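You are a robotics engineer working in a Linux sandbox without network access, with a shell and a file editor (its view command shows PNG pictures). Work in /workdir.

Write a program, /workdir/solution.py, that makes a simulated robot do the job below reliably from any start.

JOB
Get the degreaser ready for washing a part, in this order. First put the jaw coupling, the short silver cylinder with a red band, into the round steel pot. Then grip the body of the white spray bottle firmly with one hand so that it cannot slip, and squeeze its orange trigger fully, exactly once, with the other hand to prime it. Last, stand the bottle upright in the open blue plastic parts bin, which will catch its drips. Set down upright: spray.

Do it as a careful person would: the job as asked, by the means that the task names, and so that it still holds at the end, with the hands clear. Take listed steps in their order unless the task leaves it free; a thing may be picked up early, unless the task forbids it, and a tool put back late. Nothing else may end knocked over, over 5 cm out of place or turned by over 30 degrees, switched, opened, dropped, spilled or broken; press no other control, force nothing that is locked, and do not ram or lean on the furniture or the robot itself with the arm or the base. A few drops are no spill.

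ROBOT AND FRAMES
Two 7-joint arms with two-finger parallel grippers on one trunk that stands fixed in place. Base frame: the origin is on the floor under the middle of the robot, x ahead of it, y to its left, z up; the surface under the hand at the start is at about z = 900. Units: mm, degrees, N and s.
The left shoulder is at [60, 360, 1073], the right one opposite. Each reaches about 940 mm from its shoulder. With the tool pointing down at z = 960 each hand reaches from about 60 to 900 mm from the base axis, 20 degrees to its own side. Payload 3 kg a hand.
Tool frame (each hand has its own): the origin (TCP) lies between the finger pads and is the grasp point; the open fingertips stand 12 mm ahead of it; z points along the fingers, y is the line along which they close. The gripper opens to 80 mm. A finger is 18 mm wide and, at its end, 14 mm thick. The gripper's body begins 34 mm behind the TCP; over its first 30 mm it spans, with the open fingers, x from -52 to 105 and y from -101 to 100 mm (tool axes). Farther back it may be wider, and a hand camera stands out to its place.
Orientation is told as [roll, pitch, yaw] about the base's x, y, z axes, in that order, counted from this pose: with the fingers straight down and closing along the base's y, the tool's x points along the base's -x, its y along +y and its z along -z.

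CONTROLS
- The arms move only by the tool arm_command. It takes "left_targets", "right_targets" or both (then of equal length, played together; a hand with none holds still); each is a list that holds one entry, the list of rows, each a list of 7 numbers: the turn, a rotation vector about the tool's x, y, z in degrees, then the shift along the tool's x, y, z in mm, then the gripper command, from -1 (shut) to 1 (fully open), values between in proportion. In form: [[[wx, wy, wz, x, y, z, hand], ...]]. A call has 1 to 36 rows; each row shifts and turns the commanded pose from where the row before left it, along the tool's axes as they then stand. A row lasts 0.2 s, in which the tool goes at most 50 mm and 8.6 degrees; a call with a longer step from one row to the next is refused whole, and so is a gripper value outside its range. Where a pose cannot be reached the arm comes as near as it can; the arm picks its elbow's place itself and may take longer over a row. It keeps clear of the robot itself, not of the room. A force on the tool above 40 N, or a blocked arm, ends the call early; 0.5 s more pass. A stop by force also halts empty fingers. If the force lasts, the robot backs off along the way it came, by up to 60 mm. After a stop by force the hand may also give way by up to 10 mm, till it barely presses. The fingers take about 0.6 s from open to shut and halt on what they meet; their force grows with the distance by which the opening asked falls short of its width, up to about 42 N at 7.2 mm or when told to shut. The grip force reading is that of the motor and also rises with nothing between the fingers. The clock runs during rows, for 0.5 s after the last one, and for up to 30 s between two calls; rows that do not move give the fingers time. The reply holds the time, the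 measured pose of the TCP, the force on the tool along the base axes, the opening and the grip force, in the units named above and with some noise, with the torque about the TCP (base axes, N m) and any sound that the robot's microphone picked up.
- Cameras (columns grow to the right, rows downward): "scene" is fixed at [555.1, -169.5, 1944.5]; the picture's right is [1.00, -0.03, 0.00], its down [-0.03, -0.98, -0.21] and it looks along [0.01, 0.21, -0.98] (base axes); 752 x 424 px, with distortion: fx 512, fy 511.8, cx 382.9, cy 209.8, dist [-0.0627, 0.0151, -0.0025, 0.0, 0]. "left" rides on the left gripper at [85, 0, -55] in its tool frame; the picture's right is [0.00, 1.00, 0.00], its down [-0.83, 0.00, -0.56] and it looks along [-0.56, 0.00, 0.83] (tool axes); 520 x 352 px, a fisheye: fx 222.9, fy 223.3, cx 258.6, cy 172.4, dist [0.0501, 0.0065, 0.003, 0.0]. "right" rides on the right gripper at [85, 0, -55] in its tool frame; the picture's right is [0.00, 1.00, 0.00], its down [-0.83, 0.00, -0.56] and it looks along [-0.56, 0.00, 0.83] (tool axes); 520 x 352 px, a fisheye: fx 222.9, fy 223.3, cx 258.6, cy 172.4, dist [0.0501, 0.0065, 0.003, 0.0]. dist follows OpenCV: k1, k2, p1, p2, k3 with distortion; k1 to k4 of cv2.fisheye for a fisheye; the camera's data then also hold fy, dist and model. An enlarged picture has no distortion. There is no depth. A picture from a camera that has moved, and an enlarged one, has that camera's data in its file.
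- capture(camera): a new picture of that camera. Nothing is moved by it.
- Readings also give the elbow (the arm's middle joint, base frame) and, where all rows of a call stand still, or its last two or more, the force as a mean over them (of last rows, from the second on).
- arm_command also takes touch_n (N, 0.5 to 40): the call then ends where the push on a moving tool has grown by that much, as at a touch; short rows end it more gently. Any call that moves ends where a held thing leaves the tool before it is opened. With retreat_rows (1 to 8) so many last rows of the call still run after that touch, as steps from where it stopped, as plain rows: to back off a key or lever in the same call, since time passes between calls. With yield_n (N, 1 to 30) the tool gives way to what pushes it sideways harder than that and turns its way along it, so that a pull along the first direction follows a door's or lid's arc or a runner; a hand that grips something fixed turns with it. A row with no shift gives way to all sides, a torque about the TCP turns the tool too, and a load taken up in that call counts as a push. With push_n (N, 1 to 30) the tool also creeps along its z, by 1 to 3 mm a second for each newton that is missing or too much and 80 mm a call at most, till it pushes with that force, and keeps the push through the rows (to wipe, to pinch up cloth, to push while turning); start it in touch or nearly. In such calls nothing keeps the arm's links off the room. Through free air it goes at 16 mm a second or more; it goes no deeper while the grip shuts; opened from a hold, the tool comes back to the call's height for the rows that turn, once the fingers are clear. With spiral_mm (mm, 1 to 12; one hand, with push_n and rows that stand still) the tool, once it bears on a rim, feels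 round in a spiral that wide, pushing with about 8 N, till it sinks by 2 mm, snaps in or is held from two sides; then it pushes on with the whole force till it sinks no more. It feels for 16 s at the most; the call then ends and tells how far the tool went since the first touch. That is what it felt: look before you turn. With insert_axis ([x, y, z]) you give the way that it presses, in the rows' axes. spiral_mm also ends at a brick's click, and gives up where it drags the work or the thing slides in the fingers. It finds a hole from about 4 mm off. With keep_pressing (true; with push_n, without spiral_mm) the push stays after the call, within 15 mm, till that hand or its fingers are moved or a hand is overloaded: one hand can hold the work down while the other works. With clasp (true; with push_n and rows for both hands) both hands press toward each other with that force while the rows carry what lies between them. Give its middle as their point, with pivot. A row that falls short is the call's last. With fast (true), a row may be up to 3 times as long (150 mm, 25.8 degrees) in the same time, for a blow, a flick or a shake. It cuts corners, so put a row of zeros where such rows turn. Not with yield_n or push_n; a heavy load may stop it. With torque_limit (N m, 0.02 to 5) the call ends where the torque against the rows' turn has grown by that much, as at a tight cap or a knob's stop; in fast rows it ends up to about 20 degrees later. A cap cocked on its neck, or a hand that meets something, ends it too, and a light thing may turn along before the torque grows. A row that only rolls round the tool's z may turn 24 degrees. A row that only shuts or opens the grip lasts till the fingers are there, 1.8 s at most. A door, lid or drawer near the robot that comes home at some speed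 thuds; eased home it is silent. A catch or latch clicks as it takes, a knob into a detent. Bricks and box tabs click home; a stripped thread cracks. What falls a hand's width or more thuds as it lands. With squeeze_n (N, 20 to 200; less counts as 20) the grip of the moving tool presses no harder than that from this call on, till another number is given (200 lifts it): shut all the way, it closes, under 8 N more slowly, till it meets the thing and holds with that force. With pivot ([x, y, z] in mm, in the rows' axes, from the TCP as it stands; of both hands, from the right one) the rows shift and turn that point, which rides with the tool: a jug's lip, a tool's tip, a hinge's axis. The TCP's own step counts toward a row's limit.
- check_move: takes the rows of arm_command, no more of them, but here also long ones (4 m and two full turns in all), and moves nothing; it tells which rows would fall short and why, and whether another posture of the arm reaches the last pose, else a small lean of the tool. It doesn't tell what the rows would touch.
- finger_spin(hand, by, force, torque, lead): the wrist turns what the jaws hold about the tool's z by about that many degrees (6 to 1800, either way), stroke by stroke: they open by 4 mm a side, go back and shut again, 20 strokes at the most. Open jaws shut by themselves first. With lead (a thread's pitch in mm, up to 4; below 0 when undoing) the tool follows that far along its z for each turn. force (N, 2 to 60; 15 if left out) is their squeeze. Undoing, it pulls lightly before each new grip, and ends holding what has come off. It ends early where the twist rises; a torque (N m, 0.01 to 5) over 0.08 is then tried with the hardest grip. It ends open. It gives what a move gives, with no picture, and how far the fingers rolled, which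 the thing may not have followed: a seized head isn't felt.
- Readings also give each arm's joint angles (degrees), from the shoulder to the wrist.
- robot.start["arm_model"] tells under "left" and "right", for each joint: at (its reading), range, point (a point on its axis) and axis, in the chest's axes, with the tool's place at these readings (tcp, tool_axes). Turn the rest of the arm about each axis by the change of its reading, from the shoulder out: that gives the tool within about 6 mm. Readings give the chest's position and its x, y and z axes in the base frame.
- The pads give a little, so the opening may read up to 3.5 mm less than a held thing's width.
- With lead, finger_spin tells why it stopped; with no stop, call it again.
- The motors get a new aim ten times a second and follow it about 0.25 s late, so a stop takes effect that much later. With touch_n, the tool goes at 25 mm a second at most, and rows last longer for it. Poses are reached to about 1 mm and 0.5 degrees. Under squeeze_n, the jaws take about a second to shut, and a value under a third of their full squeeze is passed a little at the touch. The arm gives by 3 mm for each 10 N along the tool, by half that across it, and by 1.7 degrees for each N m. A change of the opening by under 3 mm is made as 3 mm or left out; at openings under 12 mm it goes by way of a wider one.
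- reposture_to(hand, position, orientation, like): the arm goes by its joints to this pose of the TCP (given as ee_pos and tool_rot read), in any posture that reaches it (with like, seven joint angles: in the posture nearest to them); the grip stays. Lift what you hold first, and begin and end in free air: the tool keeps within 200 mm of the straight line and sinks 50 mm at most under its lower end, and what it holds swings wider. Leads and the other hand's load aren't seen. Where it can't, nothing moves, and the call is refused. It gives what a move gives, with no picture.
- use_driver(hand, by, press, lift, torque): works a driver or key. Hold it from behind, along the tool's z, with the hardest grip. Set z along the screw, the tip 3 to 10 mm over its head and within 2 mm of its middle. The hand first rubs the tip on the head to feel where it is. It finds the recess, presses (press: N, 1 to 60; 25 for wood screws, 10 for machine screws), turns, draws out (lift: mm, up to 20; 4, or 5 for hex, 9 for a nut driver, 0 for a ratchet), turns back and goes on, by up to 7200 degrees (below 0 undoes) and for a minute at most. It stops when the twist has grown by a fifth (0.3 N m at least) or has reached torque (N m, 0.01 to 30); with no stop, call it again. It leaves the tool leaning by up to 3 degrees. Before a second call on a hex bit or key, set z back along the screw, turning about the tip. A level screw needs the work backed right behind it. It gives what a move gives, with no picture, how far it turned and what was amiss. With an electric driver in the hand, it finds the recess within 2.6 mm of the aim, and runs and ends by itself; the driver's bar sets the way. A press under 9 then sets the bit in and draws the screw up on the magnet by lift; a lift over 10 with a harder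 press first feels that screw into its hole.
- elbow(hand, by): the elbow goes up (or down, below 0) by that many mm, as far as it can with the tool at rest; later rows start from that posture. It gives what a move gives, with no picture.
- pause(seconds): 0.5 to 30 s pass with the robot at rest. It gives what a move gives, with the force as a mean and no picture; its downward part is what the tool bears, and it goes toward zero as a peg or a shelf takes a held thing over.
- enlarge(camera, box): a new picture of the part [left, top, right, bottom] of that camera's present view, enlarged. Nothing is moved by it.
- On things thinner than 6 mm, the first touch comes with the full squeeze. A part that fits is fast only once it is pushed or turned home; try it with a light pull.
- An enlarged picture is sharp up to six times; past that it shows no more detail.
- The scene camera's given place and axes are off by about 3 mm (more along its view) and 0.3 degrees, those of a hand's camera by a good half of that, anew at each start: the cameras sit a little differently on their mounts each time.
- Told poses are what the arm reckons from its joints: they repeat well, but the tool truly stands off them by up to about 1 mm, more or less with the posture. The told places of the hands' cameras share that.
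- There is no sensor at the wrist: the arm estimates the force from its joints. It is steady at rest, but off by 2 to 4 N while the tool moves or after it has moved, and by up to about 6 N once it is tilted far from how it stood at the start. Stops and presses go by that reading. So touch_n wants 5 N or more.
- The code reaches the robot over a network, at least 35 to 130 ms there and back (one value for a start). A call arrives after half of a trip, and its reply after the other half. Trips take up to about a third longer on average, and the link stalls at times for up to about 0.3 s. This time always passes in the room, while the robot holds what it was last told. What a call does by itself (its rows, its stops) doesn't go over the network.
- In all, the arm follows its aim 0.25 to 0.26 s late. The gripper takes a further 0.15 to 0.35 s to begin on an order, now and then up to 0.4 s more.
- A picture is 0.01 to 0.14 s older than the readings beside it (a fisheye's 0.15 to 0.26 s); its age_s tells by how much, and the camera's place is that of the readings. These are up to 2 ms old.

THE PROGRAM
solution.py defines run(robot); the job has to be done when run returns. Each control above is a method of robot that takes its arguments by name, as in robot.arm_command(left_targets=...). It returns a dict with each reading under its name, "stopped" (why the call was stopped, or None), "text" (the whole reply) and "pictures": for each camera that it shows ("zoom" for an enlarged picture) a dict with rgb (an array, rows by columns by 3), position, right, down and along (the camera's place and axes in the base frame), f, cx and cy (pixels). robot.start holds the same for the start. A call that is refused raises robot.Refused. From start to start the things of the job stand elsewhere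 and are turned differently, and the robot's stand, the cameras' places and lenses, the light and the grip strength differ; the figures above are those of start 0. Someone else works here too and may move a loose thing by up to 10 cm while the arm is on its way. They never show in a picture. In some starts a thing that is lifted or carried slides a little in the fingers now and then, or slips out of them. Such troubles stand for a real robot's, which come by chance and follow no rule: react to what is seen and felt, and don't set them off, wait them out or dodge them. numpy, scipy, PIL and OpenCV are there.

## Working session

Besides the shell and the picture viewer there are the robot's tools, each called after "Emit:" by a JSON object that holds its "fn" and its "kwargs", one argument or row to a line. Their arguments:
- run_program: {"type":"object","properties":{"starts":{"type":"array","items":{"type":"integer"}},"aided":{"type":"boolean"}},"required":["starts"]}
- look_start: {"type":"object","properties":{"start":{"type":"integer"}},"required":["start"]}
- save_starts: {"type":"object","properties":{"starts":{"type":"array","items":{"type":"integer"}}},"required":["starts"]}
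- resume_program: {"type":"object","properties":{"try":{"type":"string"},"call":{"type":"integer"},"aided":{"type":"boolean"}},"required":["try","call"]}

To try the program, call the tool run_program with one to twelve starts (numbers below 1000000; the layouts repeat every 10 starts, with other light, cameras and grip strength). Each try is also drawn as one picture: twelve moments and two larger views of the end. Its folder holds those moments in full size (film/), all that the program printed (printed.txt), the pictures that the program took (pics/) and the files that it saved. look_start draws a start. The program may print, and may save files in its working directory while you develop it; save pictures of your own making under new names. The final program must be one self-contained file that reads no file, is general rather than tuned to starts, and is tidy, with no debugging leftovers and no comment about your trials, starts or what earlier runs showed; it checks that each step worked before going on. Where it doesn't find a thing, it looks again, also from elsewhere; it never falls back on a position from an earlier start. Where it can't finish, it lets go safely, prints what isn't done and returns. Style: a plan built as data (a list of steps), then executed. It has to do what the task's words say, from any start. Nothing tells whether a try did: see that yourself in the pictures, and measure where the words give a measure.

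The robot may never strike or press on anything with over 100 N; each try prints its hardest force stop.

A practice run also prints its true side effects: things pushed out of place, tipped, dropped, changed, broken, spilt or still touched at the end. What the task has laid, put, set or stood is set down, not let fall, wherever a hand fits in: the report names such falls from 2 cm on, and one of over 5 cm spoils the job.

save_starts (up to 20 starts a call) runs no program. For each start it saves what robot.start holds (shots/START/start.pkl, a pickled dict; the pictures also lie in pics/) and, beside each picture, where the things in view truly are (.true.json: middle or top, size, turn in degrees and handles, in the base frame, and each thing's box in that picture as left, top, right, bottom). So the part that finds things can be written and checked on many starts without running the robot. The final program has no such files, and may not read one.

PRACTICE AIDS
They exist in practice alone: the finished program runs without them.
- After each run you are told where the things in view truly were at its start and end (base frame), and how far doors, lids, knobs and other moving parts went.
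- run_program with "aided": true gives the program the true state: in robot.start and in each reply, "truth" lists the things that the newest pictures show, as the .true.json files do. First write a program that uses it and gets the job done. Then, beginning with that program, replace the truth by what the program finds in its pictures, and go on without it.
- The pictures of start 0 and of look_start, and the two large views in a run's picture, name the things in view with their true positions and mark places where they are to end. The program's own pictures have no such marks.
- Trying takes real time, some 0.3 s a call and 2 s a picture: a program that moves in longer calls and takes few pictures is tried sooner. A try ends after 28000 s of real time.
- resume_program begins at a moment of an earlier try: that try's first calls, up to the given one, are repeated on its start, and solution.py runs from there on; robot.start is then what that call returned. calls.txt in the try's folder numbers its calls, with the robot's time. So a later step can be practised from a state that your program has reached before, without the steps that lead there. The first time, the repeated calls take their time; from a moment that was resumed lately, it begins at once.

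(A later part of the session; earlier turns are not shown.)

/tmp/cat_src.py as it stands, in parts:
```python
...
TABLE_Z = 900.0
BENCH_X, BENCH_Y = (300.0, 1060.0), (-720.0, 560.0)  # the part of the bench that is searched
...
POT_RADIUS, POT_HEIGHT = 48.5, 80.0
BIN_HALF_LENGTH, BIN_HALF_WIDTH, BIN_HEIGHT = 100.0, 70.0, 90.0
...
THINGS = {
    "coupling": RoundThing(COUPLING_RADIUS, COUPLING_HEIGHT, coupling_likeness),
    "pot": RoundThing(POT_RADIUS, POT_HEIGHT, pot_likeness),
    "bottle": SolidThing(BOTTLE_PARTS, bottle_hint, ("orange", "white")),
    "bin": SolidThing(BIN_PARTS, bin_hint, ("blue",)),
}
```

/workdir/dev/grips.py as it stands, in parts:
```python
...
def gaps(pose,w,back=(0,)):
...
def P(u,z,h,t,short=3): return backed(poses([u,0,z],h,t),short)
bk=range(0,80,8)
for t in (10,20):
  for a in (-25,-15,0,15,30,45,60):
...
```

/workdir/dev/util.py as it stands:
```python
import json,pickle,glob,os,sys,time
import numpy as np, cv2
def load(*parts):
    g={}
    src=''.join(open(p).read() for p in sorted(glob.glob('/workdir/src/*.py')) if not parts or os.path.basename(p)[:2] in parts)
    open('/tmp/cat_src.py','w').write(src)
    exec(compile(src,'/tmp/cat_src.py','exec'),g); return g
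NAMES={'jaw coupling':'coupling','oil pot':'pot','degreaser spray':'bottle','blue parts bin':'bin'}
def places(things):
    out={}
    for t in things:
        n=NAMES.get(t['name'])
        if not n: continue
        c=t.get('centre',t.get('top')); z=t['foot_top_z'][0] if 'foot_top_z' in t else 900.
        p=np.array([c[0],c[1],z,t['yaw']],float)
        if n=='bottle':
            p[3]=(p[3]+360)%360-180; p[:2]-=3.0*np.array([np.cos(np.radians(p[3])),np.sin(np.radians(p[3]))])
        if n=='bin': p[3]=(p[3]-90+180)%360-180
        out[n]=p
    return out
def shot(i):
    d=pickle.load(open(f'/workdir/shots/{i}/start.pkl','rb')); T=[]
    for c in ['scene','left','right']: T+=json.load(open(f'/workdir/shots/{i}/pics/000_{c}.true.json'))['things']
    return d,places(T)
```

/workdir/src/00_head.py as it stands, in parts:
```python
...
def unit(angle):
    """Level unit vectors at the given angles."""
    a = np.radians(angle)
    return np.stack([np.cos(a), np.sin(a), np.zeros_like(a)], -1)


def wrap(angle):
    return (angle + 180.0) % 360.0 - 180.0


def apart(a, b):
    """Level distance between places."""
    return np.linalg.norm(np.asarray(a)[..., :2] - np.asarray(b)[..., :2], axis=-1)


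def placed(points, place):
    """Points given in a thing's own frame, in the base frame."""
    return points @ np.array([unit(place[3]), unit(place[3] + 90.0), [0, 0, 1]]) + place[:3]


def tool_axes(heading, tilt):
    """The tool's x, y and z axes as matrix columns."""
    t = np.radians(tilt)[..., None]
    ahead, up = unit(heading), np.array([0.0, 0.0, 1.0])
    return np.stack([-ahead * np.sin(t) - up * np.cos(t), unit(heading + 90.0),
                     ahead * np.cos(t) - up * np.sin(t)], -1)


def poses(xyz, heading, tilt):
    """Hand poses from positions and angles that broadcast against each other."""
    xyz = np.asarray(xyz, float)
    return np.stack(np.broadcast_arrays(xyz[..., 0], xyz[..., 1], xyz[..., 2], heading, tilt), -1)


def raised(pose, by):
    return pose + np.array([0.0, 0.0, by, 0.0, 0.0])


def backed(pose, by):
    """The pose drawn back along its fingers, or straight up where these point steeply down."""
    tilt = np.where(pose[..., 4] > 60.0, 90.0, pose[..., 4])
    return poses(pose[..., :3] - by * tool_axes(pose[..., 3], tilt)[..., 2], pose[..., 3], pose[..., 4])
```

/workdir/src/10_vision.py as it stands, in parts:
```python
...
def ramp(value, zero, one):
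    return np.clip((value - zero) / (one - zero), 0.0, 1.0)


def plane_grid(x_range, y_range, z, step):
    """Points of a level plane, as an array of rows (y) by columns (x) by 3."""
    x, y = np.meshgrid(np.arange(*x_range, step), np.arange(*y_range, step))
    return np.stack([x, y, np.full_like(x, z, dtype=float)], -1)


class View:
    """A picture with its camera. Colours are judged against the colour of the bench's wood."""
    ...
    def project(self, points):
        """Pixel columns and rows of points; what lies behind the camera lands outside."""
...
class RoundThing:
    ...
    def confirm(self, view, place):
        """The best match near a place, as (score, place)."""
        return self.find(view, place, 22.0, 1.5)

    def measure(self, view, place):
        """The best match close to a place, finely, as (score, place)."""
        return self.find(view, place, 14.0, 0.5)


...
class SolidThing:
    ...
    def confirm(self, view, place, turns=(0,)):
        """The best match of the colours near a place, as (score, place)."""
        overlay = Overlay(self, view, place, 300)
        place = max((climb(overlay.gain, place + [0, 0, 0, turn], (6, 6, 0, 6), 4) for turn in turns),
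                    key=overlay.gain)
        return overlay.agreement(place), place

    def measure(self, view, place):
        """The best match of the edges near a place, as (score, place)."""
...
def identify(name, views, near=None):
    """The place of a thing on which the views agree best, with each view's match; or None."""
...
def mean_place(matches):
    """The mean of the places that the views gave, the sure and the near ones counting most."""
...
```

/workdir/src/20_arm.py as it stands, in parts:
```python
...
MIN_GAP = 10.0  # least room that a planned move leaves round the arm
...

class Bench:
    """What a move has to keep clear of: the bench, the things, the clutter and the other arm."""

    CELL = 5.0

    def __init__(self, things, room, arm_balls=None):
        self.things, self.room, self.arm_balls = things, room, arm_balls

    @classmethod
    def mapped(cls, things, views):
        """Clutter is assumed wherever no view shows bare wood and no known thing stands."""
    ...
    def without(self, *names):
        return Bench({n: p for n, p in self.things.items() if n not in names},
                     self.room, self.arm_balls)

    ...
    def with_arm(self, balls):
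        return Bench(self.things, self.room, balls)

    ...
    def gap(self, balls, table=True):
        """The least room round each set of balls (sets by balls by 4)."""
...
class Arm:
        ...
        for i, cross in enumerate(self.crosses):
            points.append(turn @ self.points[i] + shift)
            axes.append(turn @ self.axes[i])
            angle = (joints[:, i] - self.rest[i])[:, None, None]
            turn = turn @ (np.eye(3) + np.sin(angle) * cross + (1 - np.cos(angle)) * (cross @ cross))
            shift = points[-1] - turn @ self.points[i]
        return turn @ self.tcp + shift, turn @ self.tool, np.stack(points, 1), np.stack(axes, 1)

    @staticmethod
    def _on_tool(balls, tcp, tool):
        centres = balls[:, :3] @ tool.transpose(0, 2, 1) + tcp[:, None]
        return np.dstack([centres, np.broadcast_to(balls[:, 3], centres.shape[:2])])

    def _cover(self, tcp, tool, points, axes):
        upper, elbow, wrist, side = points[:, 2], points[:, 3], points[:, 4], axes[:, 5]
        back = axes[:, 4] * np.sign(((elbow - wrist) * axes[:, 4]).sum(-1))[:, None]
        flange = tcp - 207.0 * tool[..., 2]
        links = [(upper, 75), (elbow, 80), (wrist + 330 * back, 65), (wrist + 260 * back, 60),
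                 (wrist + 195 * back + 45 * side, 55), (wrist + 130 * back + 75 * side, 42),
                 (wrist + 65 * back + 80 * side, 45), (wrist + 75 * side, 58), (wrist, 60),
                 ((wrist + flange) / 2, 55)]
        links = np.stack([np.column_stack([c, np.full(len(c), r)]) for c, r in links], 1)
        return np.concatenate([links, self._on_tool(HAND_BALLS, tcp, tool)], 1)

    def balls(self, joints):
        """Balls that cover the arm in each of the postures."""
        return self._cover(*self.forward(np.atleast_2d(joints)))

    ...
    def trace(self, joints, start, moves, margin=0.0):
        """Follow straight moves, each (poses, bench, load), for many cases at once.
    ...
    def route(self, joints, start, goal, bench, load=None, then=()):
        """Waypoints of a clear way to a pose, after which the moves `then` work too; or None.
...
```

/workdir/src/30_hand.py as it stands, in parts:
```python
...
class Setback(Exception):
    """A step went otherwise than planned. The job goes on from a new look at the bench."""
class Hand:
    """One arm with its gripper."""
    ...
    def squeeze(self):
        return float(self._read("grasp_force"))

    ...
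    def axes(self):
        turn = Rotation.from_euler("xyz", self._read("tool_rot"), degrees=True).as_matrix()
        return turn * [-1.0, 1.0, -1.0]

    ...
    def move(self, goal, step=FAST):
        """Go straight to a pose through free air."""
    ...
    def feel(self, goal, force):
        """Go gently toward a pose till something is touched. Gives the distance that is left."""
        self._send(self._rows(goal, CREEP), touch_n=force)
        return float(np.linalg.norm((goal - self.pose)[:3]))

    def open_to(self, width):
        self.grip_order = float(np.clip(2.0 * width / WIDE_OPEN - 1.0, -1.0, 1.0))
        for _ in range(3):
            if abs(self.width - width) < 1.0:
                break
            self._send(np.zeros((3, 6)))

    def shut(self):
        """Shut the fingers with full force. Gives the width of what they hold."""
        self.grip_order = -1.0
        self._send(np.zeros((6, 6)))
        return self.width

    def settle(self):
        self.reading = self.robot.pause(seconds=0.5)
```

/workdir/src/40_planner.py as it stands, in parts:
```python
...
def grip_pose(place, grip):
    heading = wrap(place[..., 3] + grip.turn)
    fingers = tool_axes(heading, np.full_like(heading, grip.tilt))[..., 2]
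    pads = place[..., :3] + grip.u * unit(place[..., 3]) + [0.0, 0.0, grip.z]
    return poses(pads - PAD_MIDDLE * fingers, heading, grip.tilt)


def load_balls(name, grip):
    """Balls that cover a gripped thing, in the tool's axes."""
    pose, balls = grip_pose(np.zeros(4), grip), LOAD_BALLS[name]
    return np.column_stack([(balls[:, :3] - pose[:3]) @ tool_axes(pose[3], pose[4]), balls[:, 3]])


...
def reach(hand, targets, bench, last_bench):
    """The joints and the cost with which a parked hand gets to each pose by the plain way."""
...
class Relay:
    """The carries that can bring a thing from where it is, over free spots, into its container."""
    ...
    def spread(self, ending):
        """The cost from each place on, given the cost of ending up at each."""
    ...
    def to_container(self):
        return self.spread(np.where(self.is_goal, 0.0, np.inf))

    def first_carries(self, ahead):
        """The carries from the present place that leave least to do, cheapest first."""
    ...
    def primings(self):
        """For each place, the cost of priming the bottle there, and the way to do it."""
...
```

```bash
cd /workdir; cat > src/50_job.py <<'EOF'
# --------------------------------------------------------------------------------------------
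# Doing the work
# --------------------------------------------------------------------------------------------

LOOKOUTS = [(520.0, 200.0, 1330.0, -20.0, 90.0), (640.0, 400.0, 1310.0, 10.0, 90.0)]  # left; mirrored
LOOK_FROM = {"coupling": (STANDOFF, 45.0), "bottle": (STANDOFF, 75.0, 45.0, 20.0)}
LIFTS = {"coupling": (105.0, 300.0), "bottle": (22.0, 65.0, 112.0)}

# Openings that the gripper reads on each thing, and that it is given
COUPLING_WIDTHS, COUPLING_SEATED = (33.0, 58.0), 44.0  # over the latter it may twist out
NECK_WIDTHS, NECK_ENTRY, NECK_LOOSE = (24.0, 37.0), 58.0, 41.0
BODY_WIDTHS, FIRM = (46.0, 62.0), 25.0
TRIGGER_HOME_WIDTHS = (42.0, 53.5)  # from the collar's back to the fully drawn trigger
UNDER_TRIGGER = 7.0  # the fingers go round the neck this much lower than they grip
TOUCH, SET_DOWN = 8.0, 6.0


def within(value, limits):
    return limits[0] <= value <= limits[1]


class Job:
    """The robot's hands, what it knows of the bench, and its skills."""

    def __init__(self, robot):
        self.robot = robot
        self.hands = [Hand(robot, "left"), Hand(robot, "right")]
        self.bench = None
        self.potted = self.squeezed = self.primed = False
        self.depth = {}  # how far each hand has gone in from its standoff, in the order of going in
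        self.loose = {}  # the opening with which each of these lets go
        self.carrier = None

    # ---- Looking ----

    def view(self, camera):
        return View(self.robot.capture(camera=camera)["pictures"][camera])

    def all_views(self):
        self.hands[0].settle()
        return {camera: self.view(camera) for camera in ("scene", "left", "right")}

    def sharpen(self, name, matches, views):
        """Measure a thing again in enlarged pictures."""
        cameras, sharp = {view: camera for camera, view in views.items()}, []
        for view, _, place in (match for match in matches if match[0] in cameras):
            pixels = view.project(placed(THINGS[name].outline, place))
            middle, half = (pixels.min(0) + pixels.max(0)) / 2, 0.7 * np.ptp(pixels, axis=0).max()
            box = np.clip([middle - half, middle + half], 0, view.rgb.shape[1::-1]).astype(int)
            if np.ptp(box, axis=0).min() > 20:
                reply = self.robot.enlarge(camera=cameras[view], box=box.ravel().tolist())
                zoom = View(reply["pictures"]["zoom"], view.wood)
                sharp.append((zoom, *THINGS[name].measure(zoom, THINGS[name].confirm(zoom, place)[1])))
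        return [match for match in sharp if match[1] > FAINT] or matches

    def survey(self):
        """Take both hands out of the way and find the things and the free room."""
        for hand in self.hands:
            self.park(hand)
        views = self.all_views()
        seen = list(views.values())
        found = {name: identify(name, seen) for name in THINGS if name != "coupling" or not self.potted}
        if found["bottle"]:
            found["bottle"] = self.sharpen("bottle", found["bottle"], views)
        for lookout in LOOKOUTS:
            for hand in self.hands:
                if not all(found.values()):
                    hand.move(np.array(lookout) * [1, hand.side, 1, hand.side, 1])
                    hand.settle()
                    seen.append(self.view(hand.name))
                    hand.move(hand.parking)
                    found = {name: matches or identify(name, seen) for name, matches in found.items()}
        missing = [name for name, matches in found.items() if not matches]
        if missing:
            raise Setback("not found: " + ", ".join(missing))
        self.bench = Bench.mapped({name: mean_place(matches) for name, matches in found.items()}, seen)

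    def look_for_changes(self, *names):
        """Look round the things' last places without moving. Tells whether any has been moved."""
        views, moved = list(self.all_views().values()), False
        for name in names:
            last = self.bench.things[name]
            matches = identify(name, views, last)
            if matches and apart(mean_place(matches), last) > 20.0:
                self.bench.things[name], moved = mean_place(matches), True
        return moved

    def track(self, hand, name):
        """Measure a thing's place with the hand's camera. Tells whether it is still there."""
        hand.settle()
        view, thing, last = self.view(hand.name), THINGS[name], self.bench.things[name]
        score, place = thing.measure(view, last)
        if score < FAINT:
            score, place = thing.measure(view, thing.confirm(view, last)[1])
        if score >= FAINT:
            self.bench.things[name] = place
        return score >= FAINT

    # ---- Going about ----

    def obstacles(self, hand):
        other = next(h for h in self.hands if h is not hand)
        return self.bench.with_arm(other.arm.balls(other.joints))

    def park(self, hand):
        if np.linalg.norm(hand.pose - hand.parking) < 15.0:
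            return
        way = self.bench and hand.arm.route(hand.joints, hand.pose, hand.parking, self.obstacles(hand))
        for pose in way or [raised(hand.pose, max(hand.parking[2] - hand.pose[2], 0.0)), hand.parking]:
            hand.move(pose)

    def reach_for(self, hand, name, grip, opening, yaw=None):
        """Bring open fingers round a thing, looking at it again and again on the way in."""
        def target():
            place = self.bench.things[name]
            return grip_pose(place if yaw is None else np.append(place[:3], yaw), grip)

        obstacles = self.obstacles(hand)
        way = hand.arm.route(hand.joints, hand.pose, backed(target(), STANDOFF), obstacles,
                             then=[(target(), obstacles.without(name), None)])
        if way is None:
            raise Setback(f"no clear way to the {name}")
        hand.open_to(opening)
        for pose in way:
            hand.move(pose)
        self.loose[hand] = opening
        for standoff in (*LOOK_FROM[name], 0.0):
            self.depth[hand] = STANDOFF - standoff
            if standoff > 0:
                hand.move(backed(target(), standoff), SLOW)
            elif hand.feel(target(), TOUCH) > 4.0:
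                raise Setback(f"touched something on the way to the {name}")
            if not self.track(hand, name):
                raise Setback(f"the {name} is no longer where it was")
        if np.linalg.norm((target() - hand.pose)[:3]) > 12.0:
            raise Setback(f"the {name} has shifted")
        hand.move(target(), CREEP)

    def withdraw(self):
        """Set down whatever is carried, let go, and draw the hands back, the last one first."""
        hand, self.carrier = self.carrier, None
        if hand is not None and hand.width > 20.0:
            hand.feel(raised(hand.pose, -300.0), SET_DOWN)
        while self.depth:
            hand, depth = self.depth.popitem()
            hand.open_to(self.loose.pop(hand))
            hand.move(backed(hand.pose, depth), SLOW)

    # ---- Carrying ----

    def take_coupling(self, carry):
        hand = carry.hand
        self.reach_for(hand, "coupling", carry.grip, WIDE_OPEN, yaw=carry.source[3])
        if hand.shut() > COUPLING_SEATED:
            turned = hand.pose + np.outer([40, -40, 30, -30], [0, 0, 0, 1, 0])
            clear = self.obstacles(hand).without("coupling")
            _, cost = hand.arm.trace(hand.joints, hand.pose,
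                                     [(turned, clear, None), (backed(turned, STANDOFF), clear, None)])
            if np.isfinite(cost.min()):
                hand.open_to(72.0)
                hand.move(turned[np.argmin(cost + [0, 0, 1, 1])], LOADED)
                hand.shut()
        if not within(hand.width, COUPLING_WIDTHS):
            raise Setback("the coupling isn't between the fingers")
        self.loose[hand] = hand.width + 4.0

    def take_bottle(self, carry):
        hand, grip = carry.hand, carry.grip
        self.reach_for(hand, "bottle", grip._replace(z=grip.z - UNDER_TRIGGER), NECK_ENTRY)
        self.loose[hand] = NECK_LOOSE
        hand.open_to(NECK_LOOSE)
        hand.move(raised(hand.pose, UNDER_TRIGGER), CREEP)
        if not within(hand.shut(), NECK_WIDTHS):
            raise Setback("the bottle's neck isn't between the fingers")

    def ferry(self, carry, target):
        """Take the held thing over a place, no higher than need be. Tells whether there was a way."""
        hand, name = carry.hand, carry.thing
        obstacles, load = self.obstacles(hand).without(name), load_balls(name, carry.grip)
        down = grip_pose(target, carry.grip)
        inside = obstacles.without("pot") if carry.container == "pot" else obstacles
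        for lift in LIFTS[name]:
            over = raised(down, lift)
            up = raised(hand.pose, over[2] - hand.pose[2])
            joints, cost = hand.arm.trace(hand.joints, hand.pose, [(up, obstacles, load)])
            if np.isfinite(cost[0]) and obstacles.gap(tool_balls(load, over), table=False) > MIN_GAP:
                way = hand.arm.route(joints, up, over, obstacles, load,
                                     then=[(down, inside, None), (backed(down, STANDOFF), inside, None)])
                if way is not None:
                    hand.move(up, SLOW)
                    for pose in way:
                        hand.move(pose, LOADED)
                    if hand.width < 20.0:
                        raise Setback(f"the {name} has slipped out")
                    return True
        return False

    def lower_into_pot(self, carry, target):
        """Tells whether the coupling is down in the pot; if not, it is still held above."""
        hand, start = carry.hand, carry.hand.pose

        def seat():
            return grip_pose(np.append(self.bench.things["pot"][:2], target[2:]), carry.grip)

        if self.track(hand, "pot"):
            hand.move(raised(seat(), POT_HEIGHT + 4.0), SLOW)
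            if self.track(hand, "pot"):
                hand.move(raised(seat(), POT_HEIGHT + 2.0), CREEP)
                wide = max(hand.width - 38.0, 0.0)
                left = hand.feel(raised(seat(), 3.0 + wide), SET_DOWN)
                if left < 15.0 and self.track(hand, "pot") and apart(hand.pose, seat()) < 8.0:
                    return True
        hand.move(raised(hand.pose, start[2] - hand.pose[2]), SLOW)
        return False

    def lower(self, carry, target):
        """Tells whether the held thing stands on its place; if not, it is still held above."""
        hand, start = carry.hand, carry.hand.pose
        down = grip_pose(target, carry.grip)
        if hand.feel(raised(down, -8.0), SET_DOWN) < 30.0:
            return True
        hand.move(start, SLOW)
        return False

    def deliver(self, carry):
        """Follow the container if it is moved. Tells whether the thing has been stood on its target."""
        if carry.container is None:
            return self.ferry(carry, carry.target) and self.lower(carry, carry.target)
        offset = carry.target - self.planned[carry.container] * [1, 1, 0, 0]
        for _ in range(3):
            target = offset + self.bench.things[carry.container] * [1, 1, 0, 0]
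            if not self.ferry(carry, target):
                return False
            if carry.container == "pot":
                if self.lower_into_pot(carry, target):
                    return True
                self.look_for_changes("pot")
            elif not self.look_for_changes("bin") and self.lower(carry, target):
                return True
        return False

    def carry(self, carry):
        hand, name = carry.hand, carry.thing
        self.planned = dict(self.bench.things)
        (self.take_coupling if name == "coupling" else self.take_bottle)(carry)
        self.carrier = hand
        source = np.append(self.bench.things[name][:3], hand.pose[3] - carry.grip.turn)
        delivered = self.deliver(carry)
        if not delivered:
            back = carry._replace(target=source, container=None)
            if not self.deliver(back):
                raise Setback(f"found no place to set the {name} down")
        if hand.width < 20.0:
            raise Setback(f"the {name} has slipped out")
        self.carrier = None
        foot = grip_pose(np.array([0, 0, 0, hand.pose[3] - carry.grip.turn]), carry.grip)
        self.bench.things[name] = np.array([*(hand.pose - foot)[:2], (carry.target if delivered else source)[2],
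                                            wrap(hand.pose[3] - carry.grip.turn)])
        self.withdraw()
        if not self.track(hand, name):
            raise Setback(f"the {name} doesn't stand where it was set down")
        if delivered and carry.container == "pot":
            self.potted = self.track(hand, "pot") and apart(self.bench.things["pot"], self.bench.things[name]) < 20.0

    # ---- Priming ----

    def prime(self, way):
        holder, squeezer = way.holder, way.squeezer
        self.reach_for(holder, "bottle", way.hold, WIDE_OPEN)
        if not within(holder.shut(), BODY_WIDTHS) or holder.squeeze < FIRM:
            raise Setback("the bottle's body isn't held firmly")
        self.reach_for(squeezer, "bottle", way.squeeze, WIDE_OPEN)
        holder.settle()
        if not within(holder.width, BODY_WIDTHS) or holder.squeeze < FIRM:
            raise Setback("the bottle's body is no longer held firmly")
        middle = squeezer.pose
        squeezer.move(grip_pose(self.bench.things["bottle"], way.squeeze._replace(u=12.5)), CREEP)
        self.squeezed = True
        if squeezer.shut() > TRIGGER_HOME_WIDTHS[1]:
            squeezer.shut()
        self.primed = within(squeezer.width, TRIGGER_HOME_WIDTHS)
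        self.squeezed = squeezer.width >= TRIGGER_HOME_WIDTHS[0]
        squeezer.open_to(WIDE_OPEN)
        squeezer.move(middle, CREEP)
        self.withdraw()


EOF
cat > src/60_plan.py <<'EOF'
# --------------------------------------------------------------------------------------------
# The plan
# --------------------------------------------------------------------------------------------

def first(options):
    if not options:
        raise Setback("found no way to reach the things")
    return options[0]


def priming_costs(relay):
    """For each place, the cost of priming the bottle there and going on to the bin; and the ways."""
    cost, ways = relay.primings()
    return cost + np.minimum(relay.to_container(), 10 * CARRY_COST), ways


def next_for_coupling(job):
    """Carry the coupling on; where the bottle is in the way, that is stood aside first."""
    relay = Relay("coupling", job.hands, job.bench)
    carries = relay.first_carries(relay.to_container())
    if not carries:
        relay = Relay("bottle", job.hands, job.bench)
        room = np.minimum(*(apart(relay.places, job.bench.things[name]) for name in ("coupling", "pot")))
        ahead = relay.spread(priming_costs(relay)[0]) + 4 * CARRY_COST * ramp(room, 280.0, 130.0)
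        carries = relay.first_carries(np.where(relay.is_goal, np.inf, ahead))
    return first(carries)


def next_for_priming(job):
    """Prime the bottle where it stands, or first stand it where both hands get at it."""
    if job.squeezed:
        raise Setback("the trigger didn't go fully home, and may not be squeezed again")
    relay = Relay("bottle", job.hands, job.bench)
    cost, ways = priming_costs(relay)
    ahead = relay.spread(cost)
    if np.isfinite(cost[0]) and cost[0] <= ahead[0]:
        return ways[0]
    return first(relay.first_carries(np.where(relay.is_goal, np.inf, ahead)))


def next_for_bin(job):
    relay = Relay("bottle", job.hands, job.bench)
    return first(relay.first_carries(relay.to_container()))


def bottle_in_bin(job):
    bottle, parts_bin = job.bench.things["bottle"], job.bench.things["bin"]
    offset = bottle[:3] - parts_bin[:3]
    return (abs(offset @ unit(parts_bin[3])) < BIN_HALF_LENGTH - 35.0
            and abs(offset @ unit(parts_bin[3] + 90.0)) < BIN_HALF_WIDTH - 25.0)


Step = namedtuple("Step", "aim is_done next_action")

PLAN = [
    Step("put the jaw coupling into the pot", lambda job: job.potted, next_for_coupling),
    Step("hold the bottle and squeeze its trigger once", lambda job: job.primed, next_for_priming),
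    Step("stand the bottle in the bin", bottle_in_bin, next_for_bin),
]
SKILLS = {Carry: Job.carry, Prime: Job.prime}
MOST_ROUNDS, MOST_SETBACKS = 24, 10


def recover(job):
    """Let go of everything and note what has moved, so that the hands can leave safely."""
    try:
        job.withdraw()
        if job.bench is not None:
            job.look_for_changes(*job.bench.things)
    except Setback as setback:
        print("While letting go:", setback)


def run(robot):
    job, steps, setbacks = Job(robot), list(PLAN), 0
    for _ in range(MOST_ROUNDS):
        try:
            job.survey()
            while steps and steps[0].is_done(job):
                print("Done:", steps.pop(0).aim)
            if not steps:
                return
            action = steps[0].next_action(job)
            SKILLS[type(action)](job, action)
        except (Setback, robot.Refused) as setback:
            print("Setback:", setback)
            recover(job)
            setbacks += 1
            if setbacks > MOST_SETBACKS:
                break
    for step in steps:
        print("Not done:", step.aim)
EOF
python - <<'EOF'
p='/workdir/src/20_arm.py'; s=open(p).read()
s=s.replace('''class Bench:''','''def on_tool(balls, tcp, tool):
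    """Balls that ride with the tool, in the base frame, for each of its positions and axes."""
    centres = balls[:, :3] @ tool.transpose(0, 2, 1) + tcp[:, None]
    return np.dstack([centres, np.broadcast_to(balls[:, 3], centres.shape[:2])])


class Bench:''',1)
a=s.index('    @staticmethod\n    def _on_tool'); b=s.index('    def _cover(')
s=s[:a]+s[b:]
s=s.replace('self._on_tool','on_tool')
open(p,'w').write(s)
p='/workdir/src/50_job.py'; s=open(p).read()
s=s.replace("""            if np.isfinite(cost[0]) and obstacles.gap(tool_balls(load, over), table=False) > MIN_GAP:
""","""            hanging = on_tool(load, over[None, :3], tool_axes(over[None, 3], over[None, 4]))
            if np.isfinite(cost[0]) and obstacles.gap(hanging, table=False)[0] > MIN_GAP:
""")
open(p,'w').write(s)
EOF
cat > dev/t_plan.py <<'EOF'
import sys; sys.path.insert(0,'dev')
from util import *
g=load(); globals().update(g)
class R: pass
def fake(i):
    d,T=shot(i); r=R(); r.start=d; job=Job(r)
    job.bench=Bench.mapped(T,[View(p) for p in d['pictures'].values()])
    # the start pictures are partly hidden by the arms: use true clutter instead
    th=[]
    for c in ['scene','left','right']: th+=json.load(open(f'/workdir/shots/{i}/pics/000_{c}.true.json'))['things']
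    grid=plane_grid(BENCH_X,BENCH_Y,TABLE_Z,5.0); cl=np.zeros(grid.shape[:2],np.uint8)
    for t in th:
        if t['name'] not in NAMES and 'trigger' not in t['name'] and 'centre' in t: cl[apart(grid,t['centre'])<42]=1
    cl[grid[...,1]>390]=1
    job.bench.room=5*cv2.distanceTransform(1-cl,cv2.DIST_L2,5)
    for h in job.hands:
        empty=Bench({},job.bench.room*0+999)
        j,c=h.arm.trace(h.joints,h.pose,[(raised(h.pose,max(1290-h.pose[2],0)),empty,None),(h.parking,empty,None)])
        h.reading=dict(d); h.reading[h.name+'_joint angles']=np.degrees(j[0]); h.reading[h.name+'_ee_pos']=h.parking[:3]
    return job
def say(a):
    if type(a).__name__=='Carry': return f'carry {a.thing} {a.hand.name} turn {a.grip.turn} tilt {a.grip.tilt} {np.round(a.source)} -> {np.round(a.target)} {a.container}'
    return f'prime holder {a.holder.name} {a.hold} squeeze turn {a.squeeze.turn}'
if __name__=='__main__':
  for i in map(int,sys.argv[1:]):
    job=fake(i); print('== start',i,{k:np.round(v).tolist() for k,v in job.bench.things.items()})
    steps=list(PLAN)
    for n in range(8):
        while steps and steps[0].is_done(job): steps.pop(0)
        if not steps: break
        t=time.time()
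        try: a=steps[0].next_action(job)
        except Setback as e: print('  ',e); break
        print('  ',say(a),round(time.time()-t,1),'s')
        if type(a).__name__=='Carry':
            job.bench.things[a.thing]=a.target
            if a.container=='pot': job.potted=True; del job.bench.things['coupling']
        else: job.primed=True
EOF
export OMP_NUM_THREADS=1 OPENBLAS_NUM_THREADS=1; (timeout 550 python dev/t_plan.py 0 1 2 3 4 > /tmp/p1.txt 2>&1 & timeout 550 python dev/t_plan.py 5 6 7 8 9 > /tmp/p2.txt 2>&1; wait); cat /tmp/p1.txt /tmp/p2.txt | cut -c1-200
```

```text
== start 0 {'coupling': [775.0, -229.0, 900.0, 113.0], 'pot': [574.0, 49.0, 900.0, -29.0], 'bottle': [755.0, 116.0, 900.0, -179.0], 'bin': [635.0, 256.0, 900.0, 172.0]}
   carry coupling right turn 0 tilt 75 [ 775. -229.  900.   15.] -> [574.  49. 906.  45.] pot 0.6 s
   carry bottle right turn -85 tilt 10 [ 755.  116.  900. -179.] -> [795. 120. 900. 140.] None 4.3 s
   carry bottle left turn -85 tilt 10 [795. 120. 900. 140.] -> [ 525. -150.  900.   80.] None 4.4 s
   prime holder right Grip(u=-27, z=98, turn=0, tilt=30) squeeze turn -90 4.3 s
   carry bottle left turn -75 tilt 20 [ 525. -150.  900.   80.] -> [635. 256. 904. 136.] bin 3.6 s
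== start 1 {'coupling': [690.0, -462.0, 900.0, 85.0], 'pot': [616.0, -112.0, 900.0, -19.0], 'bottle': [793.0, -220.0, 900.0, -1.0], 'bin': [626.0, 244.0, 900.0, 36.0]}
   carry coupling right turn 0 tilt 90 [ 690. -462.  900.    0.] -> [ 616. -112.  906.   45.] pot 0.7 s
   carry bottle right turn 75 tilt 20 [ 793. -220.  900.   -1.] -> [705.  30. 900.   0.] None 5.3 s
   prime holder right Grip(u=-27, z=98, turn=0, tilt=30) squeeze turn -90 5.3 s
   carry bottle left turn -75 tilt 20 [705.  30. 900.   0.] -> [626. 244. 904.  12.] bin 4.5 s
== start 2 {'coupling': [705.0, -166.0, 900.0, -61.0], 'pot': [559.0, 322.0, 900.0, 90.0], 'bottle': [818.0, -143.0, 900.0, 81.0], 'bin': [702.0, 117.0, 900.0, -110.0]}
   carry coupling right turn 0 tilt 75 [ 705. -166.  900.   15.] -> [480.  75. 900.  45.] None 0.6 s
   carry coupling left turn 0 tilt 90 [480.  75. 900. -60.] -> [559. 322. 906. -60.] pot 0.6 s
   carry bottle left turn -85 tilt 10 [ 818. -143.  900.   81.] -> [ 525. -105.  900.   80.] None 4.3 s
   prime holder right Grip(u=-27, z=98, turn=0, tilt=30) squeeze turn -90 4.4 s
   carry bottle left turn -75 tilt 20 [ 525. -105.  900.   80.] -> [702. 117. 904.  94.] bin 3.7 s
== start 3 {'coupling': [756.0, -225.0, 900.0, -11.0], 'pot': [569.0, 132.0, 900.0, -155.0], 'bottle': [802.0, 96.0, 900.0, 172.0], 'bin': [908.0, 296.0, 900.0, -88.0]}
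   carry coupling right turn 0 tilt 75 [ 756. -225.  900.    0.] -> [569. 132. 906.  45.] pot 0.7 s
   found no way to reach the things
== start 4 {'coupling': [713.0, -268.0, 900.0, -34.0], 'pot': [631.0, -39.0, 900.0, -26.0], 'bottle': [793.0, -145.0, 900.0, 105.0], 'bin': [849.0, 167.0, 900.0, -13.0]}
   carry coupling right turn 0 tilt 75 [ 713. -268.  900.   15.] -> [631. -39. 906.  45.] pot 0.8 s
   carry bottle left turn -85 tilt 10 [ 793. -145.  900.  105.] -> [ 525. -150.  900.   80.] None 5.7 s
   prime holder right Grip(u=-27, z=98, turn=0, tilt=30) squeeze turn -90 5.7 s
   carry bottle right turn 50 tilt 10 [ 525. -150.  900.   80.] -> [ 660. -240.  900.   20.] None 4.7 s
   carry bottle left turn -75 tilt 20 [ 660. -240.  900.   20.] -> [849. 167. 904.  11.] bin 4.7 s
== start 5 {'coupling': [633.0, -123.0, 900.0, -78.0], 'pot': [642.0, 31.0, 900.0, 53.0], 'bottle': [755.0, -119.0, 900.0, 2.0], 'bin': [812.0, 240.0, 900.0, 110.0]}
   carry coupling right turn 0 tilt 75 [ 633. -123.  900.   30.] -> [642.  31. 906.  60.] pot 0.7 s
   carry bottle right turn 50 tilt 10 [ 755. -119.  900.    2.] -> [ 570. -150.  900.   80.] None 5.5 s
   prime holder right Grip(u=-27, z=98, turn=0, tilt=30) squeeze turn -90 5.5 s
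   carry bottle left turn -70 tilt 15 [ 570. -150.  900.   80.] -> [812. 240. 904.  86.] bin 4.6 s
== start 6 {'coupling': [773.0, -247.0, 900.0, -154.0], 'pot': [523.0, -22.0, 900.0, 19.0], 'bottle': [718.0, 122.0, 900.0, 3.0], 'bin': [502.0, 312.0, 900.0, 102.0]}
   carry coupling right turn 0 tilt 75 [ 773. -247.  900.  -15.] -> [523. -22. 906.  30.] pot 0.7 s
   carry bottle left turn -75 tilt 20 [718. 122. 900.   3.] -> [ 480. -330.  900.    0.] None 5.4 s
   prime holder left Grip(u=-27, z=98, turn=0, tilt=30) squeeze turn 90 5.3 s
   carry bottle right turn -75 tilt 20 [ 480. -330.  900.    0.] -> [502. 312. 904.  90.] bin 4.4 s
== start 7 {'coupling': [749.0, -318.0, 900.0, -164.0], 'pot': [695.0, -194.0, 900.0, -6.0], 'bottle': [572.0, -210.0, 900.0, -59.0], 'bin': [718.0, 249.0, 900.0, 54.0]}
   carry bottle left turn 70 tilt 15 [ 572. -210.  900.  -59.] -> [525. 255. 900. -20.] None 5.4 s
   carry coupling right turn 0 tilt 90 [ 749. -318.  900.   75.] -> [ 695. -194.  906.   90.] pot 0.7 s
   prime holder right Grip(u=-27, z=98, turn=0, tilt=30) squeeze turn -90 4.3 s
   carry bottle left turn -75 tilt 20 [525. 255. 900. -20.] -> [718. 249. 904.  18.] bin 3.6 s
== start 8 {'coupling': [649.0, 133.0, 900.0, -96.0], 'pot': [611.0, 271.0, 900.0, -123.0], 'bottle': [754.0, 92.0, 900.0, 34.0], 'bin': [874.0, 326.0, 900.0, 158.0]}
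   carry coupling left turn 0 tilt 75 [649. 133. 900. -30.] -> [611. 271. 906. -15.] pot 0.5 s
   carry bottle left turn -75 tilt 20 [754.  92. 900.  34.] -> [615. -60. 900.   0.] None 4.1 s
   prime holder left Grip(u=-27, z=98, turn=0, tilt=30) squeeze turn 90 4.1 s
   carry bottle left turn -75 tilt 20 [615. -60. 900.   0.] -> [874. 326. 904. 374.] bin 3.4 s
== start 9 {'coupling': [770.0, -253.0, 900.0, -48.0], 'pot': [469.0, 163.0, 900.0, 77.0], 'bottle': [703.0, -119.0, 900.0, 10.0], 'bin': [675.0, 209.0, 900.0, -105.0]}
   carry coupling right turn 0 tilt 75 [ 770. -253.  900.   75.] -> [469. 163. 906. 120.] pot 0.6 s
   carry bottle right turn 50 tilt 10 [ 703. -119.  900.   10.] -> [ 570. -105.  900.   20.] None 4.6 s
   prime holder left Grip(u=-27, z=98, turn=0, tilt=30) squeeze turn 90 4.7 s
   carry bottle right turn -75 tilt 20 [ 570. -105.  900.   20.] -> [675. 209. 904.  63.] bin 3.9 s
```

```bash
cd /workdir; cat > dev/t_map.py <<'EOF'
import sys; sys.path.insert(0,'dev')
from t_plan import *
job=fake(3); h=job.hands[0]; print(np.round(np.degrees(h.joints)), np.round(np.degrees(h.arm.limits)))
empty=Bench({},job.bench.room*0+999)
H=np.arange(-140,101,10.)
for z,t in ((1090,15),(998,30)):
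  print('z',z,'tilt',t,' '*6,''.join(f'{int(x):4d}' for x in H))
  for x,y in ((550,-150),(550,100),(700,-150),(700,100),(800,-150),(800,100),(900,300),(650,300)):
    T=poses(np.array([x,y,z]),H,t); j,c=reach(h,T,empty,empty)
    print(f'{x:4d},{y:4d} out {np.degrees(np.arctan2(y-360,x-60)):4.0f}  ',''.join('   .' if not np.isfinite(v) else f'{v:4.1f}' for v in c))
EOF
python dev/t_map.py
```

```text
[ -2. -52.  -7. 129.  -6. 103.  -8.] [[-164.  -99. -164.    6. -164.  -33. -209.]
 [ 164.   99.  164.  174.  164.  179.  119.]]
z 1090 tilt 15        -140-130-120-110-100 -90 -80 -70 -60 -50 -40 -30 -20 -10   0  10  20  30  40  50  60  70  80  90 100
 550,-150 out  -46      . 4.9 4.6 4.4 4.4 4.3 4.5   .   .   .   .   . 5.6 4.1 4.1 4.3 4.5 4.7 5.2   .   .   .   .   .   .
 550, 100 out  -28      .   . 4.2 3.9 3.6 3.3 3.2 3.6 5.7   .   .   .   .   .   . 4.5 3.6 3.6 3.6 3.7 3.7 4.0 4.4   .   .
 700,-150 out  -39      .   .   .   . 4.7 4.6 4.5 4.5 4.6   .   .   . 6.6 4.6 4.5 4.5 4.6 5.1   .   .   .   .   .   .   .
 700, 100 out  -22      .   .   . 5.0   .   .   . 3.9 3.8 5.2   .   .   .   .   . 4.1 3.7 3.8 3.9 4.2 4.5   .   .   .   .
 800,-150 out  -35      .   .   .   .   .   . 5.1 4.8 4.8 4.9   .   .   .   . 5.2 5.3   .   .   .   .   .   .   .   .   .
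 800, 100 out  -19      .   .   .   .   . 4.6 4.4 4.3 4.3 4.3 4.6   .   .   . 6.9 4.4 4.7 5.0 5.0 5.1   .   .   .   .   .
 900, 300 out   -4      .   .   .   .   .   .   .   . 4.5 4.3 4.3 4.3 4.3   .   .   .   .   .   . 6.9 6.7   .   .   .   .
 650, 300 out   -6      .   .   . 4.4 3.8 3.5 3.3 3.1 3.0 3.1 4.0   .   .   .   .   .   . 3.8 3.2 3.4 3.8 4.4 5.0 5.5 6.3
z 998 tilt 30        -140-130-120-110-100 -90 -80 -70 -60 -50 -40 -30 -20 -10   0  10  20  30  40  50  60  70  80  90 100
 550,-150 out  -46      . 5.4 5.2 5.1 5.0 5.0 5.0 5.1 5.2   .   . 7.4 5.5 4.9 5.0 5.0 5.1 5.2 5.4   .   .   .   .   .   .
 550, 100 out  -28      .   .   .   . 4.6 4.3 4.2 4.5 6.0   .   .   .   .   . 7.2 5.1 4.3 4.2 4.2 4.3 4.6 5.3 6.2   .   .
 700,-150 out  -39      .   .   .   . 5.3 5.2 5.2 5.2 5.2 5.4 6.9   .   . 5.6 5.5 5.5 5.6 5.9   .   .   .   .   .   .   .
 700, 100 out  -22      .   .   . 5.2 4.9 4.8 4.7 4.7 4.7 4.9   .   .   .   . 6.1 4.8 4.7 4.8 5.1 5.5 6.0   .   .   .   .
 800,-150 out  -35      .   .   .   .   .   . 6.1 5.5 5.5 5.5 5.3 5.9 5.8 6.0 6.3 6.9   .   .   .   .   .   .   .   .   .
 800, 100 out  -19      .   .   .   .   . 5.2 5.0 4.9 4.8 4.8 4.8 4.9 6.9   . 7.3 7.5   .   .   .   .   .   .   .   .   .
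 900, 300 out   -4      .   .   .   .   .   .   .   . 5.1 5.0 4.9 4.8 4.9   . 6.2 6.5 6.2 6.3 6.6 6.9 7.3   .   .   .   .
 650, 300 out   -6      .   .   .   .   .   . 4.2 4.1 4.0 4.0 4.5   .   .   .   .   . 6.3 4.4 4.2 4.7 5.6 6.8   .   .   .
```

```bash
cd /workdir; cat > dev/t_map.py <<'EOF'
import sys; sys.path.insert(0,'dev')
from t_plan import *
job=fake(3); h=job.hands[0]
empty=Bench({},job.bench.room*0+999)
H=np.arange(-140,101,20.)
for z,t in ((1158,60),(1270,60),(1158,75)):
  print('z',z,'tilt',t,' '*6,''.join(f'{int(x):4d}' for x in H))
  for x,y in ((550,-150),(700,-150),(700,100),(800,-150),(800,100),(900,100),(900,300),(650,300)):
    T=poses(np.array([x,y,z]),H,t); j,c=h.arm.trace(h.joints,h.pose,[(raised(T,max(1280-z,0)),empty,None),(T,empty,None)],3)
    print(f'{x:4d},{y:4d} out {np.degrees(np.arctan2(y-360,x-60)):4.0f}  ',''.join('   .' if not np.isfinite(v) else f'{v:4.1f}' for v in c))
EOF
python dev/t_map.py; python - <<'EOF'
import re
s=open('/workdir/dev/grips.py').read(); exec(s[:s.index('for t in (10,20)')])
for a,t in ((-10,10),(-20,10),(-30,10),(-20,5),(-35,5)): print('neck a',a,'t',t,'| in:',gaps(P(0,183,90-a,t),58,bk),'\n            | up:',gaps(P(0,190,90-a,t),41))
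for h,t in ((0,45),(0,60),(180,60),(180,70)): print('head',h,t,gaps(P(0,255,h,t),60,bk))
EOF
```

```text
z 1158 tilt 60        -140-120-100 -80 -60 -40 -20   0  20  40  60  80 100
 550,-150 out  -46      . 3.7 3.5 3.3 3.3 3.4 3.5 3.8 4.1   .   .   .   .
 700,-150 out  -39      .   .   .   .   .   .   .   .   .   .   .   .   .
 700, 100 out  -22      .   . 3.3 3.1 2.9 2.8 2.8 2.9 3.1 3.3 4.2   .   .
 800,-150 out  -35      .   .   .   .   .   .   .   .   .   .   .   .   .
 800, 100 out  -19      .   .   .   .   . 3.3 3.2 3.4   .   .   .   .   .
 900, 100 out  -17      .   .   .   .   .   .   .   .   .   .   .   .   .
 900, 300 out   -4      .   .   .   .   .   .   .   .   .   .   .   .   .
 650, 300 out   -6      . 3.4 2.9 2.6 2.4 2.3 2.2 2.1 2.3 2.4 2.6 3.6   .
z 1270 tilt 60        -140-120-100 -80 -60 -40 -20   0  20  40  60  80 100
 550,-150 out  -46      . 3.7 3.0 2.9 2.8 2.9 3.0 3.3 3.7   .   .   .   .
 700,-150 out  -39      .   .   .   .   .   .   .   .   .   .   .   .   .
 700, 100 out  -22      .   . 3.0 2.6 2.4 2.3 2.3 2.4 2.6 2.8 4.1   .   .
 800,-150 out  -35      .   .   .   .   .   .   .   .   .   .   .   .   .
 800, 100 out  -19      .   .   .   .   . 3.0 2.8 3.1   .   .   .   .   .
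 900, 100 out  -17      .   .   .   .   .   .   .   .   .   .   .   .   .
 900, 300 out   -4      .   .   .   .   .   .   .   .   .   .   .   .   .
 650, 300 out   -6      . 2.9 2.4 2.1 1.9 1.8 1.7 1.7 1.8 1.9 2.1 2.7   .
z 1158 tilt 75        -140-120-100 -80 -60 -40 -20   0  20  40  60  80 100
 550,-150 out  -46      .   . 3.6 3.4 3.4 3.5 3.6 3.8   .   .   .   .   .
 700,-150 out  -39      .   .   .   .   .   .   .   .   .   .   .   .   .
 700, 100 out  -22      .   .   . 3.1 2.9 2.8 2.8 3.0 3.1 3.3   .   .   .
 800,-150 out  -35      .   .   .   .   .   .   .   .   .   .   .   .   .
 800, 100 out  -19      .   .   .   .   .   .   .   .   .   .   .   .   .
 900, 100 out  -17      .   .   .   .   .   .   .   .   .   .   .   .   .
 900, 300 out   -4      .   .   .   .   .   .   .   .   .   .   .   .   .
 650, 300 out   -6    3.6 3.1 2.7 2.5 2.3 2.2 2.1 2.1 2.2 2.3 2.5 2.8   .
neck a -10 t 10 | in: palm 17(collar) body 30(collar) box 24(head) cam 34(sh1) pad 6(trigL) fing 5(trigL) 
            | up: palm 17(collar) body 30(collar) box 24(head) cam 35(sh1) pad 3(trigL) fing -1(trigL)
neck a -20 t 10 | in: palm 11(trigL) body 25(trigU) box 19(head) cam 31(sh1) pad 5(trigL) fing 4(trigL) 
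            | up: palm 11(trigL) body 25(trigU) box 20(head) cam 32(sh1) pad 4(trigL) fing -3(trigL)
neck a -30 t 10 | in: palm 5(trigL) body 18(trigU) box 14(head) cam 27(sh1) pad 4(trigL) fing 4(trigL) 
            | up: palm 4(trigL) body 19(trigU) box 14(head) cam 28(sh1) pad 5(sh2) fing -4(trigL)
neck a -20 t 5 | in: palm 14(trigL) body 28(trigL) box 25(head) cam 23(body) pad 7(trigL) fing 6(trigL) 
            | up: palm 13(trigL) body 28(trigU) box 24(head) cam 24(sh1) pad 4(trigL) fing -1(trigL)
neck a -35 t 5 | in: palm 4(trigL) body 18(trigL) box 16(head) cam 18(body) pad 6(trigL) fing 6(trigL) 
            | up: palm 3(trigL) body 18(trigU) box 15(head) cam 19(sh1) pad 6(sh2) fing -2(trigL)
head 0 45 palm 12(head) body 28(head) box 44(head) cam 53(tail) pad 18(head) fing 27(head)
head 0 60 palm 16(head) body 32(head) box 44(head) cam 60(head) pad 18(head) fing 27(head)
head 180 60 palm 7(head) body 18(nozzle) box 45(head) cam 34(nozzle) pad 18(head) fing 27(head)
head 180 70 palm 14(head) body 25(head) box 44(head) cam 34(nozzle) pad 18(head) fing 27(head)
```

```bash
cd /workdir; cat > dev/wrap.py <<'EOF'


# ======== development logging only ========
import time as _time, pickle as _pickle, builtins as _b, traceback as _tb
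_log=open('log.txt','w',buffering=1); _T={}; _now=[0.0]; _n=[0]
def L(*a): _b.print(f'[{_n[0]:3d} {_now[0]:5.0f}]',*a,file=_log)
def print(*a): L('PRINT',*a); _b.print(*a)
_NAMES={'jaw coupling':'coupling','oil pot':'pot','degreaser spray':'bottle','blue parts bin':'bin'}
def _truth(r):
    for t in r.get('truth') or []:
        n=_NAMES.get(t['name'])
        if t['name']=='degreaser spray trigger': _T['trigger']=t['now']
        if not n: continue
        c=t.get('centre',t.get('top')); z=t['foot_top_z'][0] if 'foot_top_z' in t else 900.
        p=np.array([c[0],c[1],z,t['yaw']],float)
        if n=='bottle': p[3]=(p[3]+360)%360-180; p[:2]-=3.0*unit(p[3])[:2]
        if n=='bin': p[3]=wrap(p[3]-90)
        _T[n]=p; _T[n+'_tilt']=t.get('tilt',0)
def _err(n,p):
    if n not in _T: return ''
    e=p-_T[n]; e[3]=wrap(e[3]) if n in('bottle','bin') else 0
    return f'err {np.round(e,1).tolist()} tilt {_T[n+"_tilt"]}'
class _Robot:
    def __init__(s,r): s._r=r; s.start=r.start; s.Refused=r.Refused; s.pics=[]; _truth(r.start)
    def __getattr__(s,k):
        def f(**kw):
            _n[0]+=1; r=getattr(s._r,k)(**kw); _now[0]=r.get('time_s',_now[0]); _truth(r)
            if r.get('stopped') and 'as much as was asked' not in r['stopped']: L('STOP',r['stopped'])
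            for line in r['text'].splitlines():
                if line.startswith('heard'): L(line)
            if r.get('pictures'): s.pics.append((_n[0],k,kw,r['pictures'],dict(_T)))
            return r
        return f
def _patch(cls,name,after):
    f=getattr(cls,name)
    def g(self,*a,**k):
        t=_time.process_time(); r=f(self,*a,**k); after(self,r,_time.process_time()-t,*a,**k); return r
    setattr(cls,name,g)
_patch(Job,'survey',lambda s,r,t: [L('survey',n,np.round(p).tolist(),_err(n,p)) for n,p in s.bench.things.items()]+[L('  cpu',round(t,1),'joints',[np.round(np.degrees(h.joints)).tolist() for h in s.hands])])
_patch(Job,'track',lambda s,r,t,h,n,*a: L('track',h.name,n,r,np.round(s.bench.things[n]).tolist(),_err(n,s.bench.things[n]),'tcp z',h.pose[2]))
_patch(Job,'look_for_changes',lambda s,r,t,*ns: L('changes',r,[(n,_err(n,s.bench.things[n])) for n in ns]))
_patch(Hand,'shut',lambda s,r,t: L('shut',s.name,r,s.squeeze))
_patch(Hand,'feel',lambda s,r,t,goal,force: L('feel',s.name,'left',round(r,1),'z',s.pose[2],'w',s.width,s.reading[s.name+'_force']))
_mv=Hand.move
def _move(self,goal,step=FAST):
    far=np.linalg.norm(goal-self.pose)>60
    if far: j,c=self.arm.trace(self.joints,self.pose,[(goal,Bench({},np.full((2,2),999.)),None)]); 
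    try: _mv(self,goal,step)
    finally:
        if far: L('move',self.name,np.round(goal).tolist(),'off',round(float(np.linalg.norm(goal-self.pose)),1),'dq',np.round(np.degrees(abs(self.joints-j[0]).max())),'w',self.width)
Hand.move=_move
def _say(a):
    if isinstance(a,Carry): return f'CARRY {a.thing} {a.hand.name} {tuple(a.grip)} {np.round(a.source).tolist()} -> {np.round(a.target).tolist()} {a.container}'
    return f'PRIME holder {a.holder.name} {tuple(a.hold)} squeeze {tuple(a.squeeze)}'
for _k,_f in list(SKILLS.items()):
    SKILLS[_k]=lambda job,a,_f=_f:(L(_say(a)),_f(job,a))
_run=run
def run(robot):
    r=_Robot(robot)
    try: _run(r)
    except Exception: L(_tb.format_exc()); raise
    finally:
        for p in r.pics:
            for pic in p[3].values(): pic['rgb']=cv2.imencode('.png',pic['rgb'])[1]
        _pickle.dump(r.pics,open('pics.pkl','wb'))
EOF
cat > build.sh <<'EOF'
#!/bin/bash
# build.sh [dev]
cd /workdir; cat src/*.py > solution.py; [ "$1" = dev ] && cat dev/wrap.py >> solution.py; python -m py_compile solution.py; wc -l solution.py
EOF
chmod +x build.sh
python - <<'EOF'
p='/workdir/dev/wrap.py'; s=open(p).read()
s=s.replace("Bench({},np.full((2,2),999.))","_Free()").replace("_mv=Hand.move","""class _Free:
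    def cases(s,c): return s
    def gap(s,b,table=True): return np.full(len(b),999.)
_mv=Hand.move""")
open(p,'w').write(s)
EOF
./build.sh dev
```

```text
1366 solution.py
```

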